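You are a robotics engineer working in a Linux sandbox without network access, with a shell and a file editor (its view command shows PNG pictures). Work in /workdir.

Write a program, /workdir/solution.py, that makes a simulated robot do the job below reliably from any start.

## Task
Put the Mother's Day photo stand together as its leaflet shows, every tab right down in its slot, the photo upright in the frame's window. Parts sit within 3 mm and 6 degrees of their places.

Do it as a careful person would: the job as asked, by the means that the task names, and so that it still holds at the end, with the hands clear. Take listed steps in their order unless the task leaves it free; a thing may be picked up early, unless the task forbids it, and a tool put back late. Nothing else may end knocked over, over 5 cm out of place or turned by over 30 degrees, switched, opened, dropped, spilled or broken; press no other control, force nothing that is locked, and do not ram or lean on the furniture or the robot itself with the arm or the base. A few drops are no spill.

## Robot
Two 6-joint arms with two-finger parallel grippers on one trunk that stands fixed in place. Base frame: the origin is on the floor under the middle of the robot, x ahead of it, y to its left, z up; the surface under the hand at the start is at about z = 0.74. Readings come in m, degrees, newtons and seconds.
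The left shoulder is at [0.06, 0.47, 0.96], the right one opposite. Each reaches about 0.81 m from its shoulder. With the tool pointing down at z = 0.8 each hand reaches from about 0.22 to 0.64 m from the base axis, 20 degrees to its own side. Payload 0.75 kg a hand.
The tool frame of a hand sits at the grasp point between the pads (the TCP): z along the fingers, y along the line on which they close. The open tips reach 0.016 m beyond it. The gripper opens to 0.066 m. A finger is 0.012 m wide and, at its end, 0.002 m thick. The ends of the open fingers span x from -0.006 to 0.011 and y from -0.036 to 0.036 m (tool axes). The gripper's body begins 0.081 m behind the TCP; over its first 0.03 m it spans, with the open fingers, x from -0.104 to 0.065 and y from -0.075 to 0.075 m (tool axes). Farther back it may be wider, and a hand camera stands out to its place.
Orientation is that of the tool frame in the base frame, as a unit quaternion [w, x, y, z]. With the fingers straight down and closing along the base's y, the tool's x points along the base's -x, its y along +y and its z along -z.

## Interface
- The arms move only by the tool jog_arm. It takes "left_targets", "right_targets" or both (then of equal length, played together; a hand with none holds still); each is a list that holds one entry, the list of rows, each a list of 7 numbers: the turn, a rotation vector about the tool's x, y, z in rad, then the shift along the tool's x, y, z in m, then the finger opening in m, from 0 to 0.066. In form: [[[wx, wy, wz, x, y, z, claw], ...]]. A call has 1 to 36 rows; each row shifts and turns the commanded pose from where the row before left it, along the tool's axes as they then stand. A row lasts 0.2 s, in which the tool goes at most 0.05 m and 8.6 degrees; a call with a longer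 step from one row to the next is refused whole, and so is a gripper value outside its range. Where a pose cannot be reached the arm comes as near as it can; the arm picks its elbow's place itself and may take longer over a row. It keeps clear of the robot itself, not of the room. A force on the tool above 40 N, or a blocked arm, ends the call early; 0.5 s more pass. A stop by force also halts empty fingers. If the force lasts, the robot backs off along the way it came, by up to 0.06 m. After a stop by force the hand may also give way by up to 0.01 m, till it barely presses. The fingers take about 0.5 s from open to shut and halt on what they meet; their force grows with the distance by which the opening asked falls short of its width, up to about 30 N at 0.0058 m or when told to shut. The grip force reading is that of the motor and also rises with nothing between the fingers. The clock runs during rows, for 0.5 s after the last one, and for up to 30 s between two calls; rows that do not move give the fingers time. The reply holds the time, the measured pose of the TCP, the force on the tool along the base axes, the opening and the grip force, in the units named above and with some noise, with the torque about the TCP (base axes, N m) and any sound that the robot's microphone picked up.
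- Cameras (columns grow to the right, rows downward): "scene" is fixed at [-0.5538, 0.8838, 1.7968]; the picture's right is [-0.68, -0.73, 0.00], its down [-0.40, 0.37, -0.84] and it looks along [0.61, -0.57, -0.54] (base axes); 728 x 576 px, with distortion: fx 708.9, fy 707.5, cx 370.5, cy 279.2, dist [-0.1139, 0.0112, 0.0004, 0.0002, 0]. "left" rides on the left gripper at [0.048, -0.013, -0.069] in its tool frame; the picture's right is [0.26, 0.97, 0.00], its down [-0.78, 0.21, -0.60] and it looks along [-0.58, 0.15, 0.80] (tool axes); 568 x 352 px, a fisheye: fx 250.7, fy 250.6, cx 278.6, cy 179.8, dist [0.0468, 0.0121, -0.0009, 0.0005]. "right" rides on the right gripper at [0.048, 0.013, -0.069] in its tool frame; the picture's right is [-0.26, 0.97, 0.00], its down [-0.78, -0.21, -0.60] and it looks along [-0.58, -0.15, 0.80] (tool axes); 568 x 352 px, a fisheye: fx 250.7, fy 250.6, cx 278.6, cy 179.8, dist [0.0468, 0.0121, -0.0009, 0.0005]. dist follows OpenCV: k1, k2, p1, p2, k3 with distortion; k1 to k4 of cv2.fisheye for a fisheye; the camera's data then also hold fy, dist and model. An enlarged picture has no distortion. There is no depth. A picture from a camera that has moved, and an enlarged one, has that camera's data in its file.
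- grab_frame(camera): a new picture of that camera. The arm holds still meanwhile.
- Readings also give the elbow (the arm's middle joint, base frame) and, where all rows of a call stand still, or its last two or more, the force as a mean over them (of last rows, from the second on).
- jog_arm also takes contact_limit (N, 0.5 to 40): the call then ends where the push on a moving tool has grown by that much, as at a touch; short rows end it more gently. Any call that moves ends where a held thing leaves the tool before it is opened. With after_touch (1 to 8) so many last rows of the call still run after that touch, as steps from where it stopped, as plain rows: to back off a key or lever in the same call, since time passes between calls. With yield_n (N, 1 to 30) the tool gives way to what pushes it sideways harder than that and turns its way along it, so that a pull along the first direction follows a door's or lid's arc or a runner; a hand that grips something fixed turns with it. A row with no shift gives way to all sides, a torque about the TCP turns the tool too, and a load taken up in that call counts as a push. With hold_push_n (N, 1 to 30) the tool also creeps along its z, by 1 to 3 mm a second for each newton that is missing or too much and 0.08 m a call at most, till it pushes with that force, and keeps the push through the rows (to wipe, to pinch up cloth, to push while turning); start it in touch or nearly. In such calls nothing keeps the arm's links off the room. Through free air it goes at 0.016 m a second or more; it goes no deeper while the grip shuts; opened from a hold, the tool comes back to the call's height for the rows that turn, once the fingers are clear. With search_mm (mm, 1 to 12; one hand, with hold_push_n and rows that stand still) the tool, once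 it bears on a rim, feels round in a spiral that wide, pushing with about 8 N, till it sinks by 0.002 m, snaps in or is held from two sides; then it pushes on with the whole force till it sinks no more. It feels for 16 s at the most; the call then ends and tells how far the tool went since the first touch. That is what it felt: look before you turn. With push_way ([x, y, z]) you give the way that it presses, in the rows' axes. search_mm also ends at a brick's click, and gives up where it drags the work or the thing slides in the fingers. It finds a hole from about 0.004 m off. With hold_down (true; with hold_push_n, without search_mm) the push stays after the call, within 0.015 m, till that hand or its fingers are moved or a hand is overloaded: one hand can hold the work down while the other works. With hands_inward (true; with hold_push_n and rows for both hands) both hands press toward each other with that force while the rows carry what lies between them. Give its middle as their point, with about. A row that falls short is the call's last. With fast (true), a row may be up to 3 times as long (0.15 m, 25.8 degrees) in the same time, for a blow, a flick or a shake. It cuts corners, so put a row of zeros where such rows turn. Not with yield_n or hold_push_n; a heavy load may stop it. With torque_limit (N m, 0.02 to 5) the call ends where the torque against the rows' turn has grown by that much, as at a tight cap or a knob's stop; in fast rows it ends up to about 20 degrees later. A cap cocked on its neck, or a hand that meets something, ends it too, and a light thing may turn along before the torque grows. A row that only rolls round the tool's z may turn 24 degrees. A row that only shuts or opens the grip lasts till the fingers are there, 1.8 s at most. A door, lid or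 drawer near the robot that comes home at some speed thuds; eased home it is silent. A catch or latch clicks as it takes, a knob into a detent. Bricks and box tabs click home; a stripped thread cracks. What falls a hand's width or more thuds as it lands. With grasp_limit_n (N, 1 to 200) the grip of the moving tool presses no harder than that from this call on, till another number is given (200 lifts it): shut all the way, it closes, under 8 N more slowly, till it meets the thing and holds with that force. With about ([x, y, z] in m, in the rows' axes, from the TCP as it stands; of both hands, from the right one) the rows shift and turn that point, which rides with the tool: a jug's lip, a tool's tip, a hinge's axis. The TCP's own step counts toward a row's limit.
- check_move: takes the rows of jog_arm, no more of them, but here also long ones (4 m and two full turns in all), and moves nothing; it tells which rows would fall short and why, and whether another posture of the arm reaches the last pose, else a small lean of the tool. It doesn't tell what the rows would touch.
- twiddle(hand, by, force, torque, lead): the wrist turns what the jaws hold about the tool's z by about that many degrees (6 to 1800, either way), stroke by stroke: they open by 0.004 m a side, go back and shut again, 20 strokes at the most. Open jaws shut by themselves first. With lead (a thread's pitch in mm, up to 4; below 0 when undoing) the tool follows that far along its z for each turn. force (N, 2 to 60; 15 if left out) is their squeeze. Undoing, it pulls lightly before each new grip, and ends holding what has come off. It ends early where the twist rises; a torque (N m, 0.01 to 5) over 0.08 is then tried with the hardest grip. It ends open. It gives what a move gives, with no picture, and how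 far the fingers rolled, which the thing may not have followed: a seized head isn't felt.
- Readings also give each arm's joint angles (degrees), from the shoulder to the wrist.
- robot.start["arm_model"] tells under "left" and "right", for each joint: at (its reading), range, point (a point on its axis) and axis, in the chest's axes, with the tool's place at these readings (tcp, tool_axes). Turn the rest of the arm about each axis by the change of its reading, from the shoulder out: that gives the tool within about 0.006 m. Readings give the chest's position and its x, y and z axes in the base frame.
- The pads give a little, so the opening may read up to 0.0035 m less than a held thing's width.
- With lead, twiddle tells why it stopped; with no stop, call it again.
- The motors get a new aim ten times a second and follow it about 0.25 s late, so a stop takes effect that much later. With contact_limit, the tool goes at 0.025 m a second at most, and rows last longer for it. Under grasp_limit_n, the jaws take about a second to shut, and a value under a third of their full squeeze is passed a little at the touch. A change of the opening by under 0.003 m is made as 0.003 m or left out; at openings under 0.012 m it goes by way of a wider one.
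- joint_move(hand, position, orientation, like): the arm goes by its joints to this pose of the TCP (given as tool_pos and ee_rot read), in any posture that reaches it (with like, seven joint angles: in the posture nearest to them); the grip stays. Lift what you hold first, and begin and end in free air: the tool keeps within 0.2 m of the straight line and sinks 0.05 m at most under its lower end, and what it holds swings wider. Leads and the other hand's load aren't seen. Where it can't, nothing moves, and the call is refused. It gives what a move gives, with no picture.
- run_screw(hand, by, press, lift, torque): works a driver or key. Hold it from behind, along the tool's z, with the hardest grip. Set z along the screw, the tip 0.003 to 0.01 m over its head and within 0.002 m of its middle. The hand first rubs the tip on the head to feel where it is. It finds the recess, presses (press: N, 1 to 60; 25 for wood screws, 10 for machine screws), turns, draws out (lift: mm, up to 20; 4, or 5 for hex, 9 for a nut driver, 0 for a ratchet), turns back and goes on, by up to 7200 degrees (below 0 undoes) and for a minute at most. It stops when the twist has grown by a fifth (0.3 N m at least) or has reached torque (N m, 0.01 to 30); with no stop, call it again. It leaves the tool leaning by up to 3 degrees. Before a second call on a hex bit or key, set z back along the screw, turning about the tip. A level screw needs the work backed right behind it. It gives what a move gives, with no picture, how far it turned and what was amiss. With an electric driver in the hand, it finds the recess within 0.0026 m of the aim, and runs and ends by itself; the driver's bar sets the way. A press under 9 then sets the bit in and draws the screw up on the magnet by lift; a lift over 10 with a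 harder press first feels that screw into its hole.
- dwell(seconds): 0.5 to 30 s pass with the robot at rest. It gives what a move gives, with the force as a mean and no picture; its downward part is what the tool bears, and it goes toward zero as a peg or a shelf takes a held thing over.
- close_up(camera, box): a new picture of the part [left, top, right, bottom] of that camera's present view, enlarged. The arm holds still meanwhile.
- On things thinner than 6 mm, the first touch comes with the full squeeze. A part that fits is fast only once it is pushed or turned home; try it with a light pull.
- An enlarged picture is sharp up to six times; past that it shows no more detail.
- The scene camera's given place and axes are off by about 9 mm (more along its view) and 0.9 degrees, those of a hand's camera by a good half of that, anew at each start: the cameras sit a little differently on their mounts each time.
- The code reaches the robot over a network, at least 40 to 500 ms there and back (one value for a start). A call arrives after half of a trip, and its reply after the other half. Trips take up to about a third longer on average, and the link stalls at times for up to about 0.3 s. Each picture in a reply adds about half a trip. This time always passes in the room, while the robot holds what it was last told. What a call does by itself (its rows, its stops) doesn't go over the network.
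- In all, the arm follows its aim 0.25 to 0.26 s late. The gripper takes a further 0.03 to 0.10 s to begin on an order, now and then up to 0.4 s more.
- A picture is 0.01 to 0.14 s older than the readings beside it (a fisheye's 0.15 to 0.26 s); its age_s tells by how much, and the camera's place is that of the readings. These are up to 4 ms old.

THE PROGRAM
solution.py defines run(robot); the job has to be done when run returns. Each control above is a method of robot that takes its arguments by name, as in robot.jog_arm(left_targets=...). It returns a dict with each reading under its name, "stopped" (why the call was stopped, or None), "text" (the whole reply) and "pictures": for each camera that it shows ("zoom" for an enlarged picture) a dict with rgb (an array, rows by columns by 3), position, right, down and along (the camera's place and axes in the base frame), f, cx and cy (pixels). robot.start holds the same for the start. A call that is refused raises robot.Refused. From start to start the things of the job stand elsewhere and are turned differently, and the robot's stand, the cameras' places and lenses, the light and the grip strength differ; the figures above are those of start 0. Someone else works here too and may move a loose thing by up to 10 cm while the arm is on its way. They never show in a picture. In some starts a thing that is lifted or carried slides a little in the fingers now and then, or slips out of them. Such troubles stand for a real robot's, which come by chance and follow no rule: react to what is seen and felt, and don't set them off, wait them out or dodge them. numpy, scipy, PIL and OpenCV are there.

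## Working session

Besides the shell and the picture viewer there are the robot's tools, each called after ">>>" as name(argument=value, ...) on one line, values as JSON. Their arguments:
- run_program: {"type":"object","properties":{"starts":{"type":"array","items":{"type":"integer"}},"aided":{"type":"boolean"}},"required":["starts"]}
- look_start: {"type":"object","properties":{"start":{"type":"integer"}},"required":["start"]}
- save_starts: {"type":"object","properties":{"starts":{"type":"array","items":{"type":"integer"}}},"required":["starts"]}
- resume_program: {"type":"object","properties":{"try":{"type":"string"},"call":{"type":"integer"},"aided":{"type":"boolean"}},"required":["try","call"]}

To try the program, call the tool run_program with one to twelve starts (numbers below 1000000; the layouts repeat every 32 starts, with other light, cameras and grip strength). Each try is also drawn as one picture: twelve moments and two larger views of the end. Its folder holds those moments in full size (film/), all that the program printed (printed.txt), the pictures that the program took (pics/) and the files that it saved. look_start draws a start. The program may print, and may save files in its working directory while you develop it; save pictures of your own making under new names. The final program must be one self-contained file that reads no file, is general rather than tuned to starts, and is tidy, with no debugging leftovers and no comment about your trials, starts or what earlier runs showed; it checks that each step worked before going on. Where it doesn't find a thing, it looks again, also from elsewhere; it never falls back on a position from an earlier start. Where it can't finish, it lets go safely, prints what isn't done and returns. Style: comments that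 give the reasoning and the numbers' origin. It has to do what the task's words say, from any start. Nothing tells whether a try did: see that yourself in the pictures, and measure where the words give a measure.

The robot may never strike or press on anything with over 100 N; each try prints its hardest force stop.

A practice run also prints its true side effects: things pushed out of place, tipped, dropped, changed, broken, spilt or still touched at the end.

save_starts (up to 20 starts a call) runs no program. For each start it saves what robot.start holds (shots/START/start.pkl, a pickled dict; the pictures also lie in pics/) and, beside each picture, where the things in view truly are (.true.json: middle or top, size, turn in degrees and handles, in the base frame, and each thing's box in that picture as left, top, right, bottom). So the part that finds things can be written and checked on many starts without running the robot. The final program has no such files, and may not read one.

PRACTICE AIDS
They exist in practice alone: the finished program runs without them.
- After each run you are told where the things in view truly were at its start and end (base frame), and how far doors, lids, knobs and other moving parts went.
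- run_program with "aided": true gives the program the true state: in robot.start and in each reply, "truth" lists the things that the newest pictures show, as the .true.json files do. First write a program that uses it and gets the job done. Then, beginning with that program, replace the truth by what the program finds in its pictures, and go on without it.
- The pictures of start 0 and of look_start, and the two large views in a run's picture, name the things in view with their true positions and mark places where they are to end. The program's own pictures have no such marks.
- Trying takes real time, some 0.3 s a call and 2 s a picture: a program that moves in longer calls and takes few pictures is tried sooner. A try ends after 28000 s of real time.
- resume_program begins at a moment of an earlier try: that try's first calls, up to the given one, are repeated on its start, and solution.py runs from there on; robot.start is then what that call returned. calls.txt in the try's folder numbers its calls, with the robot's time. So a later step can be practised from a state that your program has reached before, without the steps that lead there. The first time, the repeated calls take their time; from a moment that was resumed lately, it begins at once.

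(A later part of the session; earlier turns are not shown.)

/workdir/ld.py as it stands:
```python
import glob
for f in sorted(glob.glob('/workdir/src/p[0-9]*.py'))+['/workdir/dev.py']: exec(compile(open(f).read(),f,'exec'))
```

>>> run_program(starts=[210,211,212,213,214,215,216,217,218,219])

```text
start 210: the program ran to its end; ended at 2837 s after 1027 calls; force stops 0; side effects: none; picture: runs/042_start210/film.png
truly, at the start (base frame, m): pocket frame middle [0.587, 0.259, 0.831], turned -90.0 degrees; mounted photo middle [0.504, 0.259, 0.81], turned -90.0 degrees; heart crest middle [0.417, 0.259, 0.779], turned -90.0 degrees; sloping strut middle [0.571, -0.341, 0.799], turned -90.0 degrees; navy dress form middle [0.587, -0.241, 0.84], turned -90.0 degrees; little sun hat middle [0.542, 0.221, 0.757], turned 178.0 degrees; letter m middle [0.497, -0.206, 0.772], turned -90.0 degrees; letter o middle [0.497, -0.336, 0.773], turned -90.0 degrees; letter m middle [0.497, -0.271, 0.772], turned -90.0 degrees; matchbox planter middle [0.304, 0.054, 0.763], turned 29.0 degrees; short paper rose middle [0.282, -0.066, 0.758], turned -95.0 degrees; short paper rose middle [0.623, -0.006, 0.758], turned -110.0 degrees; tall paper rose middle [0.343, -0.203, 0.755], turned 100.0 degrees; photo stand project board middle [0.462, -0.006, 0.753], turned -90.0 degrees; slotted base middle [0.502, -0.006, 0.759], turned -90.0 degrees
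truly, at the end (base frame, m): pocket frame middle [0.514, 0.054, 0.838], turned -91.0 degrees; mounted photo middle [0.514, 0.054, 0.845], turned -91.0 degrees; heart crest middle [0.514, 0.053, 0.935], turned -90.0 degrees; sloping strut middle [0.539, 0.053, 0.805], turned -91.0 degrees; navy dress form middle [0.527, -0.061, 0.847], turned -91.0 degrees; little sun hat middle [0.527, -0.062, 0.935], turned 123.0 degrees; letter m middle [0.471, 0.018, 0.779], turned -90.0 degrees; letter o middle [0.471, 0.055, 0.779], turned -91.0 degrees; letter m middle [0.472, 0.092, 0.779], turned -91.0 degrees; matchbox planter middle [0.474, -0.088, 0.777], turned 89.0 degrees; short paper rose middle [0.474, -0.071, 0.797], turned -106.0 degrees; short paper rose middle [0.473, -0.106, 0.797], turned 150.0 degrees; tall paper rose middle [0.474, -0.089, 0.808], turned 149.0 degrees
The photo stand is put together.

start 211: the program ran to its end; ended at 2101 s after 778 calls; force stops 0; side effects: none; picture: runs/042_start211/film.png
truly, at the start (base frame, m): pocket frame middle [0.587, 0.259, 0.831], turned -90.0 degrees; mounted photo middle [0.504, 0.259, 0.81], turned -90.0 degrees; heart crest middle [0.417, 0.259, 0.779], turned -90.0 degrees; sloping strut middle [0.571, -0.341, 0.799], turned -90.0 degrees; navy dress form middle [0.587, -0.241, 0.84], turned -90.0 degrees; little sun hat middle [0.335, 0.086, 0.757], turned -86.0 degrees; letter m middle [0.497, -0.206, 0.772], turned -90.0 degrees; letter o middle [0.497, -0.336, 0.773], turned -90.0 degrees; letter m middle [0.497, -0.271, 0.772], turned -90.0 degrees; matchbox planter middle [0.372, -0.393, 0.761], turned -45.0 degrees; short paper rose middle [0.338, -0.32, 0.758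], turned -90.0 degrees; short paper rose middle [0.532, -0.221, 0.758], turned -7.0 degrees; tall paper rose middle [0.333, -0.264, 0.755], turned 2.0 degrees; photo stand project board middle [0.462, -0.006, 0.753], turned -90.0 degrees; slotted base middle [0.502, -0.006, 0.759], turned -90.0 degrees; photo stand leaflet middle [0.778, -0.072, 0.873], turned -87.0 degrees
truly, at the end (base frame, m): pocket frame middle [0.516, 0.05, 0.838], turned -90.0 degrees; mounted photo middle [0.516, 0.049, 0.845], turned -90.0 degrees; heart crest middle [0.516, 0.049, 0.935], turned -90.0 degrees; sloping strut middle [0.541, 0.05, 0.805], turned -90.0 degrees; navy dress form middle [0.53, -0.065, 0.847], turned -90.0 degrees; little sun hat middle [0.53, -0.065, 0.935], turned -93.0 degrees; letter m middle [0.473, 0.014, 0.779], turned -90.0 degrees; letter o middle [0.473, 0.051, 0.779], turned -90.0 degrees; letter m middle [0.473, 0.088, 0.779], turned -90.0 degrees; matchbox planter middle [0.477, -0.092, 0.777], turned -90.0 degrees; short paper rose middle [0.476, -0.108, 0.797], turned 150.0 degrees; short paper rose middle [0.478, -0.076, 0.797], turned 75.0 degrees; tall paper rose middle [0.476, -0.093, 0.808], turned 106.0 degrees; cardboard base middle [0.561, 0.504, 0.745], turned 102.0 degrees
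The photo stand is put together.

start 212: the program ran to its end; ended at 2186 s after 813 calls; force stops 0; side effects: none; picture: runs/042_start212/film.png
truly, at the start (base frame, m): pocket frame middle [0.587, 0.159, 0.831], turned -90.0 degrees; mounted photo middle [0.504, 0.159, 0.81], turned -90.0 degrees; heart crest middle [0.417, 0.159, 0.779], turned -90.0 degrees; sloping strut middle [0.571, -0.441, 0.799], turned -90.0 degrees; navy dress form middle [0.587, -0.341, 0.84], turned -90.0 degrees; little sun hat middle [0.346, 0.053, 0.757], turned 50.0 degrees; letter m middle [0.497, -0.306, 0.772], turned -90.0 degrees; letter o middle [0.497, -0.436, 0.773], turned -90.0 degrees; letter m middle [0.497, -0.371, 0.772], turned -90.0 degrees; matchbox planter middle [0.311, -0.176, 0.763], turned 119.0 degrees; short paper rose middle [0.6, -0.254, 0.758], turned -109.0 degrees; short paper rose middle [0.543, -0.363, 0.758], turned 168.0 degrees; tall paper rose middle [0.322, -0.442, 0.755], turned -116.0 degrees; photo stand project board middle [0.462, -0.106, 0.753], turned -90.0 degrees; slotted base middle [0.502, -0.106, 0.759], turned -90.0 degrees
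truly, at the end (base frame, m): pocket frame middle [0.511, -0.048, 0.838], turned -90.0 degrees; mounted photo middle [0.511, -0.049, 0.845], turned -90.0 degrees; heart crest middle [0.511, -0.049, 0.935], turned -90.0 degrees; sloping strut middle [0.536, -0.048, 0.805], turned -90.0 degrees; navy dress form middle [0.525, -0.163, 0.847], turned -90.0 degrees; little sun hat middle [0.525, -0.162, 0.935], turned 80.0 degrees; letter m middle [0.468, -0.084, 0.779], turned -90.0 degrees; letter o middle [0.468, -0.046, 0.779], turned -90.0 degrees; letter m middle [0.468, -0.009, 0.779], turned -90.0 degrees; matchbox planter middle [0.471, -0.19, 0.777], turned 90.0 degrees; short paper rose middle [0.472, -0.207, 0.797], turned -150.0 degrees; short paper rose middle [0.471, -0.173, 0.797], turned 165.0 degrees; tall paper rose middle [0.47, -0.19, 0.808], turned 45.0 degrees; cardboard base middle [0.573, 0.379, 0.745], turned 101.0 degrees
The photo stand is put together.

start 213: the program ran to its end; ended at 2065 s after 737 calls; force stops 0; side effects: none; picture: runs/042_start213/film.png
truly, at the start (base frame, m): pocket frame middle [0.587, 0.259, 0.831], turned -90.0 degrees; mounted photo middle [0.504, 0.259, 0.81], turned -90.0 degrees; heart crest middle [0.417, 0.259, 0.779], turned -90.0 degrees; sloping strut middle [0.571, -0.341, 0.799], turned -90.0 degrees; navy dress form middle [0.587, -0.241, 0.84], turned -90.0 degrees; little sun hat middle [0.597, -0.064, 0.757], turned 7.0 degrees; letter m middle [0.497, -0.206, 0.772], turned -90.0 degrees; letter o middle [0.497, -0.336, 0.773], turned -90.0 degrees; letter m middle [0.497, -0.271, 0.772], turned -90.0 degrees; matchbox planter middle [0.351, -0.401, 0.76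], turned -124.0 degrees; short paper rose middle [0.454, -0.245, 0.758], turned -152.0 degrees; short paper rose middle [0.325, -0.329, 0.758], turned 128.0 degrees; tall paper rose middle [0.309, -0.127, 0.754], turned -91.0 degrees; photo stand project board middle [0.462, -0.006, 0.753], turned -90.0 degrees; slotted base middle [0.502, -0.006, 0.759], turned -90.0 degrees; photo stand leaflet middle [0.75, 0.058, 0.873], turned -90.0 degrees
truly, at the end (base frame, m): pocket frame middle [0.516, 0.05, 0.838], turned -90.0 degrees; mounted photo middle [0.516, 0.049, 0.845], turned -91.0 degrees; heart crest middle [0.516, 0.049, 0.935], turned -90.0 degrees; sloping strut middle [0.541, 0.05, 0.805], turned -91.0 degrees; navy dress form middle [0.528, -0.065, 0.847], turned -90.0 degrees; little sun hat middle [0.529, -0.065, 0.935], turned -72.0 degrees; letter m middle [0.473, 0.014, 0.779], turned -90.0 degrees; letter o middle [0.473, 0.052, 0.779], turned -91.0 degrees; letter m middle [0.474, 0.088, 0.779], turned -90.0 degrees; matchbox planter middle [0.475, -0.092, 0.777], turned 89.0 degrees; short paper rose middle [0.476, -0.074, 0.797], turned 135.0 degrees; short paper rose middle [0.475, -0.109, 0.797], turned 149.0 degrees; tall paper rose middle [0.475, -0.093, 0.808], turned -91.0 degrees
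The photo stand is put together.

start 214: the program ran to its end; ended at 2109 s after 698 calls; force stops 0; side effects: none; picture: runs/042_start214/film.png
truly, at the start (base frame, m): pocket frame middle [0.637, 0.159, 0.831], turned -90.0 degrees; mounted photo middle [0.554, 0.159, 0.81], turned -90.0 degrees; heart crest middle [0.467, 0.159, 0.779], turned -90.0 degrees; sloping strut middle [0.621, -0.441, 0.799], turned -90.0 degrees; navy dress form middle [0.637, -0.341, 0.84], turned -90.0 degrees; little sun hat middle [0.368, -0.001, 0.757], turned 99.0 degrees; letter m middle [0.547, -0.306, 0.772], turned -90.0 degrees; letter o middle [0.547, -0.436, 0.773], turned -90.0 degrees; letter m middle [0.547, -0.371, 0.772], turned -90.0 degrees; matchbox planter middle [0.399, -0.377, 0.763], turned -109.0 degrees; short paper rose middle [0.372, -0.19, 0.774], turned 52.0 degrees; short paper rose middle [0.497, -0.356, 0.758], turned 13.0 degrees; tall paper rose middle [0.399, -0.174, 0.755], turned -126.0 degrees; photo stand project board middle [0.512, -0.106, 0.753], turned -90.0 degrees; slotted base middle [0.552, -0.106, 0.759], turned -90.0 degrees
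truly, at the end (base frame, m): pocket frame middle [0.539, -0.048, 0.838], turned -93.0 degrees; mounted photo middle [0.539, -0.047, 0.845], turned -93.0 degrees; heart crest middle [0.539, -0.049, 0.935], turned -93.0 degrees; navy dress form middle [0.547, -0.163, 0.847], turned -93.0 degrees; little sun hat middle [0.547, -0.164, 0.935], turned 86.0 degrees; letter m middle [0.495, -0.081, 0.779], turned -92.0 degrees; letter o middle [0.496, -0.044, 0.779], turned -93.0 degrees; letter m middle [0.498, -0.008, 0.779], turned -92.0 degrees; matchbox planter middle [0.493, -0.187, 0.777], turned 87.0 degrees; short paper rose middle [0.494, -0.171, 0.797], turned 177.0 degrees; short paper rose middle [0.493, -0.204, 0.797], turned 175.0 degrees; tall paper rose middle [0.494, -0.187, 0.808], turned 147.0 degrees
The photo stand is put together.

start 215: the program ran to its end; ended at 1988 s after 748 calls; force stops 0; side effects: none; picture: runs/042_start215/film.png
truly, at the start (base frame, m): pocket frame middle [0.587, 0.259, 0.831], turned -90.0 degrees; mounted photo middle [0.504, 0.259, 0.81], turned -90.0 degrees; heart crest middle [0.417, 0.259, 0.779], turned -90.0 degrees; sloping strut middle [0.571, -0.341, 0.799], turned -90.0 degrees; navy dress form middle [0.587, -0.241, 0.84], turned -90.0 degrees; little sun hat middle [0.359, 0.023, 0.757], turned -71.0 degrees; letter m middle [0.497, -0.206, 0.772], turned -90.0 degrees; letter o middle [0.497, -0.336, 0.773], turned -90.0 degrees; letter m middle [0.497, -0.271, 0.772], turned -90.0 degrees; matchbox planter middle [0.311, -0.279, 0.763], turned -91.0 degrees; short paper rose middle [0.482, -0.331, 0.765], turned 180.0 degrees; short paper rose middle [0.616, -0.034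, 0.758], turned 154.0 degrees; tall paper rose middle [0.291, -0.161, 0.751], turned -118.0 degrees; photo stand project board middle [0.462, -0.006, 0.753], turned -90.0 degrees; slotted base middle [0.502, -0.006, 0.759], turned -90.0 degrees
truly, at the end (base frame, m): pocket frame middle [0.51, 0.044, 0.838], turned -90.0 degrees; mounted photo middle [0.51, 0.043, 0.845], turned -90.0 degrees; heart crest middle [0.51, 0.042, 0.935], turned -90.0 degrees; sloping strut middle [0.535, 0.044, 0.805], turned -90.0 degrees; navy dress form middle [0.524, -0.071, 0.847], turned -90.0 degrees; little sun hat middle [0.524, -0.07, 0.935], turned -46.0 degrees; letter m middle [0.467, 0.008, 0.779], turned -90.0 degrees; letter o middle [0.467, 0.045, 0.779], turned -90.0 degrees; letter m middle [0.467, 0.082, 0.779], turned -90.0 degrees; matchbox planter middle [0.471, -0.098, 0.777], turned 90.0 degrees; short paper rose middle [0.47, -0.116, 0.797], turned -165.0 degrees; short paper rose middle [0.471, -0.081, 0.797], turned 105.0 degrees; tall paper rose middle [0.472, -0.097, 0.808], turned 150.0 degrees; cardboard base middle [0.602, 0.486, 0.745], turned 89.0 degrees
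The photo stand is put together.

start 216: the program ran to its end; ended at 1899 s after 725 calls; force stops 0; side effects: none; picture: runs/042_start216/film.png
truly, at the start (base frame, m): pocket frame middle [0.587, 0.259, 0.831], turned -90.0 degrees; mounted photo middle [0.504, 0.259, 0.81], turned -90.0 degrees; heart crest middle [0.417, 0.259, 0.779], turned -90.0 degrees; sloping strut middle [0.571, -0.341, 0.799], turned -90.0 degrees; navy dress form middle [0.587, -0.241, 0.84], turned -90.0 degrees; little sun hat middle [0.361, 0.307, 0.757], turned -167.0 degrees; letter m middle [0.497, -0.206, 0.772], turned -90.0 degrees; letter o middle [0.497, -0.336, 0.773], turned -90.0 degrees; letter m middle [0.497, -0.271, 0.772], turned -90.0 degrees; matchbox planter middle [0.374, -0.023, 0.763], turned 51.0 degrees; short paper rose middle [0.299, -0.258, 0.758], turned 172.0 degrees; short paper rose middle [0.358, -0.232, 0.758], turned 146.0 degrees; tall paper rose middle [0.371, -0.324, 0.755], turned 18.0 degrees; photo stand project board middle [0.462, -0.006, 0.753], turned -90.0 degrees; slotted base middle [0.502, -0.006, 0.759], turned -90.0 degrees; photo stand leaflet middle [0.777, -0.007, 0.873], turned -87.0 degrees
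truly, at the end (base frame, m): pocket frame middle [0.51, 0.049, 0.838], turned -90.0 degrees; mounted photo middle [0.51, 0.05, 0.845], turned -90.0 degrees; heart crest middle [0.51, 0.05, 0.935], turned -90.0 degrees; sloping strut middle [0.535, 0.049, 0.805], turned -89.0 degrees; navy dress form middle [0.524, -0.065, 0.847], turned -90.0 degrees; little sun hat middle [0.524, -0.066, 0.935], turned 83.0 degrees; letter m middle [0.467, 0.013, 0.779], turned -90.0 degrees; letter o middle [0.467, 0.05, 0.779], turned -90.0 degrees; letter m middle [0.467, 0.087, 0.779], turned -90.0 degrees; matchbox planter middle [0.471, -0.093, 0.777], turned 90.0 degrees; short paper rose middle [0.47, -0.11, 0.797], turned 166.0 degrees; short paper rose middle [0.472, -0.075, 0.797], turned 75.0 degrees; tall paper rose middle [0.471, -0.094, 0.808], turned 135.0 degrees; cardboard base middle [0.631, 0.466, 0.745], turned 100.0 degrees
The photo stand is put together.

start 217: the program ran to its end; ended at 2146 s after 767 calls; force stops 0; side effects: none; picture: runs/042_start217/film.png
truly, at the start (base frame, m): pocket frame middle [0.587, 0.259, 0.831], turned -90.0 degrees; mounted photo middle [0.504, 0.259, 0.81], turned -90.0 degrees; heart crest middle [0.417, 0.259, 0.779], turned -90.0 degrees; sloping strut middle [0.571, -0.341, 0.799], turned -90.0 degrees; navy dress form middle [0.587, -0.241, 0.84], turned -90.0 degrees; little sun hat middle [0.34, 0.142, 0.757], turned -117.0 degrees; letter m middle [0.497, -0.206, 0.772], turned -90.0 degrees; letter o middle [0.497, -0.336, 0.773], turned -90.0 degrees; letter m middle [0.497, -0.271, 0.772], turned -90.0 degrees; matchbox planter middle [0.405, 0.069, 0.763], turned -139.0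 degrees; short paper rose middle [0.316, -0.142, 0.758], turned -28.0 degrees; short paper rose middle [0.314, -0.292, 0.758], turned 95.0 degrees; tall paper rose middle [0.451, -0.208, 0.755], turned 1.0 degrees; photo stand project board middle [0.462, -0.006, 0.753], turned -90.0 degrees; slotted base middle [0.502, -0.006, 0.759], turned -90.0 degrees
truly, at the end (base frame, m): pocket frame middle [0.512, 0.053, 0.838], turned -91.0 degrees; mounted photo middle [0.512, 0.052, 0.845], turned -91.0 degrees; heart crest middle [0.512, 0.053, 0.935], turned -91.0 degrees; sloping strut middle [0.537, 0.052, 0.805], turned -91.0 degrees; navy dress form middle [0.526, -0.062, 0.847], turned -90.0 degrees; little sun hat middle [0.526, -0.062, 0.935], turned -145.0 degrees; letter m middle [0.469, 0.017, 0.779], turned -91.0 degrees; letter o middle [0.47, 0.054, 0.779], turned -90.0 degrees; letter m middle [0.47, 0.091, 0.779], turned -90.0 degrees; matchbox planter middle [0.472, -0.089, 0.777], turned -90.0 degrees; short paper rose middle [0.472, -0.072, 0.797], turned 179.0 degrees; short paper rose middle [0.472, -0.105, 0.797], turned 179.0 degrees; tall paper rose middle [0.473, -0.09, 0.808], turned -180.0 degrees; cardboard base middle [0.585, 0.493, 0.745], turned 98.0 degrees
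The photo stand is put together.

start 218: the program ran to its end; ended at 1932 s after 709 calls; force stops 0; side effects: none; picture: runs/042_start218/film.png
truly, at the start (base frame, m): pocket frame middle [0.537, 0.159, 0.831], turned -90.0 degrees; mounted photo middle [0.454, 0.159, 0.81], turned -90.0 degrees; heart crest middle [0.367, 0.159, 0.779], turned -90.0 degrees; sloping strut middle [0.521, -0.441, 0.799], turned -90.0 degrees; navy dress form middle [0.537, -0.341, 0.84], turned -90.0 degrees; little sun hat middle [0.294, 0.044, 0.757], turned 103.0 degrees; letter m middle [0.447, -0.306, 0.772], turned -90.0 degrees; letter o middle [0.447, -0.436, 0.773], turned -90.0 degrees; letter m middle [0.447, -0.371, 0.772], turned -90.0 degrees; matchbox planter middle [0.508, 0.066, 0.763], turned 12.0 degrees; short paper rose middle [0.39, -0.268, 0.758], turned 174.0 degrees; short paper rose middle [0.363, -0.482, 0.758], turned -115.0 degrees; tall paper rose middle [0.291, -0.487, 0.752], turned -148.0 degrees; photo stand project board middle [0.412, -0.106, 0.753], turned -90.0 degrees; slotted base middle [0.452, -0.106, 0.759], turned -90.0 degrees; photo stand leaflet middle [0.731, -0.174, 0.873], turned -91.0 degrees
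truly, at the end (base frame, m): pocket frame middle [0.461, -0.052, 0.838], turned -90.0 degrees; mounted photo middle [0.461, -0.051, 0.845], turned -90.0 degrees; heart crest middle [0.461, -0.052, 0.935], turned -90.0 degrees; sloping strut middle [0.486, -0.053, 0.805], turned -90.0 degrees; navy dress form middle [0.474, -0.167, 0.847], turned -90.0 degrees; little sun hat middle [0.473, -0.168, 0.935], turned 42.0 degrees; letter m middle [0.418, -0.088, 0.779], turned -91.0 degrees; letter o middle [0.418, -0.05, 0.779], turned -91.0 degrees; letter m middle [0.418, -0.013, 0.779], turned -90.0 degrees; matchbox planter middle [0.42, -0.194, 0.777], turned -91.0 degrees; short paper rose middle [0.421, -0.211, 0.797], turned 163.0 degrees; short paper rose middle [0.421, -0.177, 0.797], turned 180.0 degrees; tall paper rose middle [0.421, -0.193, 0.808], turned 179.0 degrees; cardboard base middle [0.638, 0.4, 0.745], turned 100.0 degrees
The photo stand is put together.

start 219: the program ran to its end; ended at 2915 s after 1056 calls; force stops 0; side effects: none; picture: runs/042_start219/film.png
truly, at the start (base frame, m): pocket frame middle [0.587, 0.259, 0.831], turned -90.0 degrees; mounted photo middle [0.504, 0.259, 0.81], turned -90.0 degrees; heart crest middle [0.417, 0.259, 0.779], turned -90.0 degrees; sloping strut middle [0.571, -0.341, 0.799], turned -90.0 degrees; navy dress form middle [0.587, -0.241, 0.84], turned -90.0 degrees; little sun hat middle [0.314, 0.013, 0.757], turned -58.0 degrees; letter m middle [0.497, -0.206, 0.772], turned -90.0 degrees; letter o middle [0.497, -0.336, 0.773], turned -90.0 degrees; letter m middle [0.497, -0.271, 0.772], turned -90.0 degrees; matchbox planter middle [0.264, 0.177, 0.752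], turned 74.0 degrees; short paper rose middle [0.385, -0.299, 0.758], turned -177.0 degrees; short paper rose middle [0.625, -0.257, 0.758], turned 33.0 degrees; tall paper rose middle [0.614, -0.128, 0.755], turned 152.0 degrees; photo stand project board middle [0.462, -0.006, 0.753], turned -90.0 degrees; slotted base middle [0.502, -0.006, 0.759], turned -90.0 degrees
truly, at the end (base frame, m): pocket frame middle [0.514, 0.052, 0.838], turned -91.0 degrees; mounted photo middle [0.514, 0.053, 0.845], turned -91.0 degrees; heart crest middle [0.514, 0.053, 0.935], turned -91.0 degrees; sloping strut middle [0.539, 0.052, 0.805], turned -91.0 degrees; navy dress form middle [0.526, -0.063, 0.847], turned -91.0 degrees; little sun hat middle [0.527, -0.062, 0.935], turned -32.0 degrees; letter m middle [0.471, 0.017, 0.779], turned -91.0 degrees; letter o middle [0.471, 0.054, 0.779], turned -91.0 degrees; letter m middle [0.471, 0.091, 0.779], turned -91.0 degrees; matchbox planter middle [0.473, -0.089, 0.777], turned -90.0 degrees; short paper rose middle [0.473, -0.072, 0.797], turned 119.0 degrees; short paper rose middle [0.473, -0.106, 0.797], turned -90.0 degrees; tall paper rose middle [0.472, -0.088, 0.808], turned 105.0 degrees; cardboard base middle [0.53, 0.484, 0.745], turned 71.0 degrees
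The photo stand is put together.
```

```bash
cd /workdir && ls runs/042_start214 runs/042_start214/film | head -40; cat res.py | head -30; tail -3 runs/042_start214/calls.txt | cut -c1-200
```

```text
runs/042_start214:
calls.txt
film
film.png
pics
printed.txt
solution.py

runs/042_start214/film:
00_0s.png
01_54s.png
02_127s.png
03_194s.png
04_318s.png
05_507s.png
06_709s.png
07_1095s.png
08_1285s.png
09_1507s.png
10_1865s.png
11_2109s.png
exec(open('ld.py').read())
import sys
for d in sorted(glob.glob(f'runs/{int(sys.argv[1]):03d}_*')):
    log,fits,moves=pickle.load(open(d+'/log.pkl','rb')); n=0
    for m in moves:
        e=(m['q']-m['path'][-1])/DEG
        if np.abs(e).max()>2.5:
            w=[joint_frames(q)[3][:3,3] for q in m['path']]; n+=1
            if n<4: print(d[5:],m['call'],m['side'],e.round(1),'goal',(m['path'][-1]/DEG).round(),'minrad',round(min(norm(x[:2]) for x in w),3),'min j5',round(m['path'][:,4].min()/DEG))
    odd={l[:40]:(i+1,l[:200]) for i,x in enumerate(log) for l in x[2]['text'].split('\n') if x[0]=='jog_arm' and not l.startswith(('left','right','chest','t:','stop'))}
    print(d[5:],n,'bad of',len(moves),list(odd.values())[:4])
696 2096.3 s close_up
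697 2106.8 s jog_arm
698 2108.5 s jog_arm
```

View /workdir/runs/042_start214/film.png

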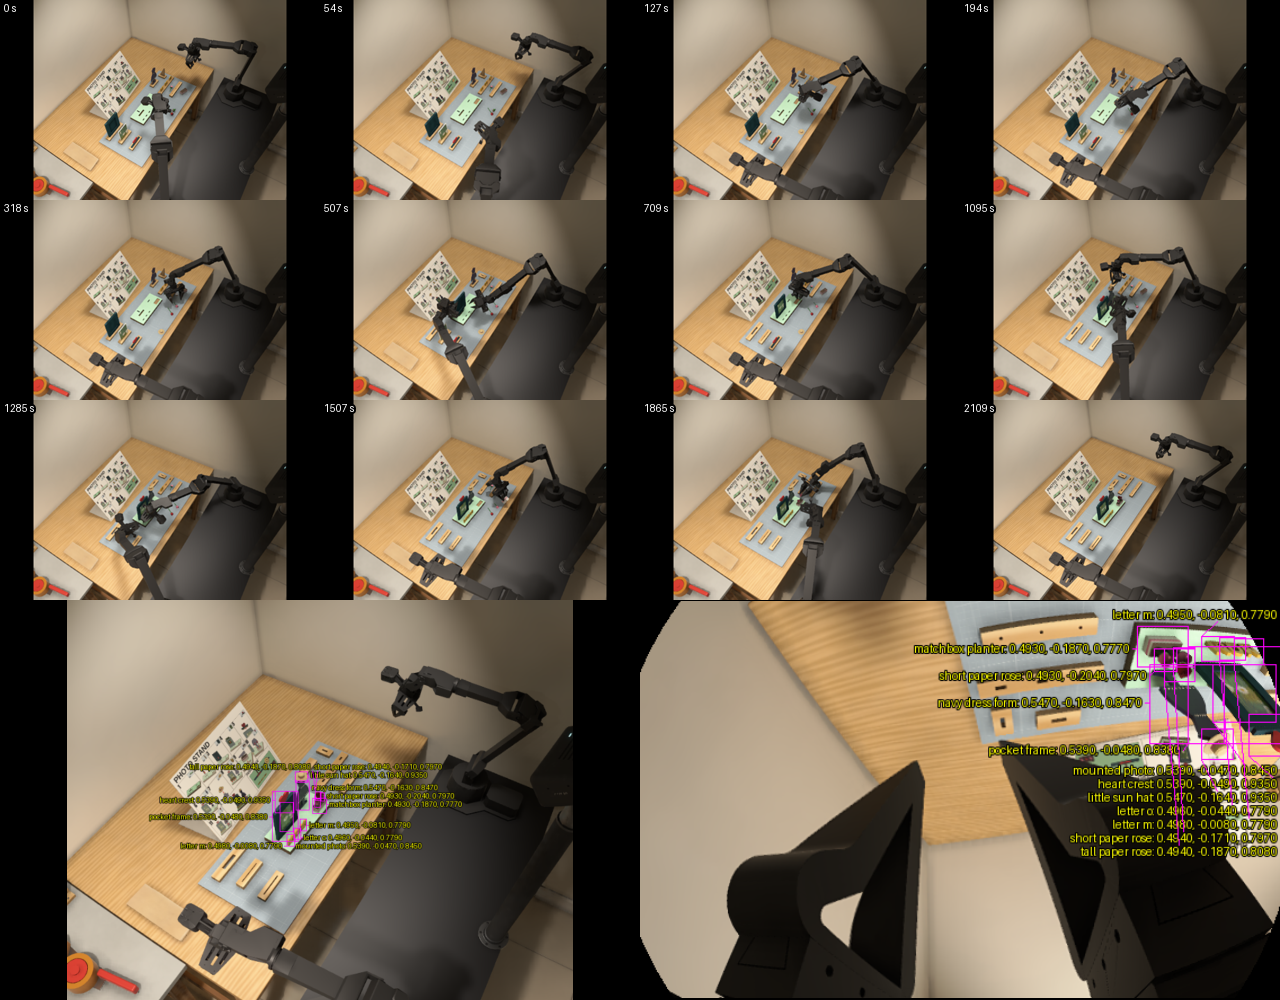

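```bash
cd /workdir && ls runs/042_start214/pics | grep png | tail -8; cat sh.py
```

```text
743_left.png
744_zoom.png
749_right.png
750_zoom.png
752_right.png
753_zoom.png
755_right.png
756_zoom.png
import sys,glob,cv2,numpy as np,os
d=sys.argv[1]; ims=[]
C=int(os.environ.get('C',4)); W=1700//C; H=int(W*.75)
for n in sys.argv[2:]:
    f=glob.glob(f'runs/{d}/pics/{int(n):03d}_*.png')[0]; im=cv2.imread(f); s=min(W/im.shape[1],H/im.shape[0]); im=cv2.resize(im,None,fx=s,fy=s,interpolation=cv2.INTER_AREA)
    o=np.zeros((H,W,3),np.uint8); o[:im.shape[0],:im.shape[1]]=im[:H,:W]; cv2.putText(o,os.path.basename(f)[:-4],(4,16),0,.55,(0,255,255),1); ims.append(o)
while len(ims)%C: ims.append(ims[0]*0)
cv2.imwrite('view/s.png',np.vstack([np.hstack(ims[i:i+C]) for i in range(0,len(ims),C)]))
```

```bash
cd /workdir && C=3 python3 sh.py 042_start214 750 753 756
```

```text
(no output)
```

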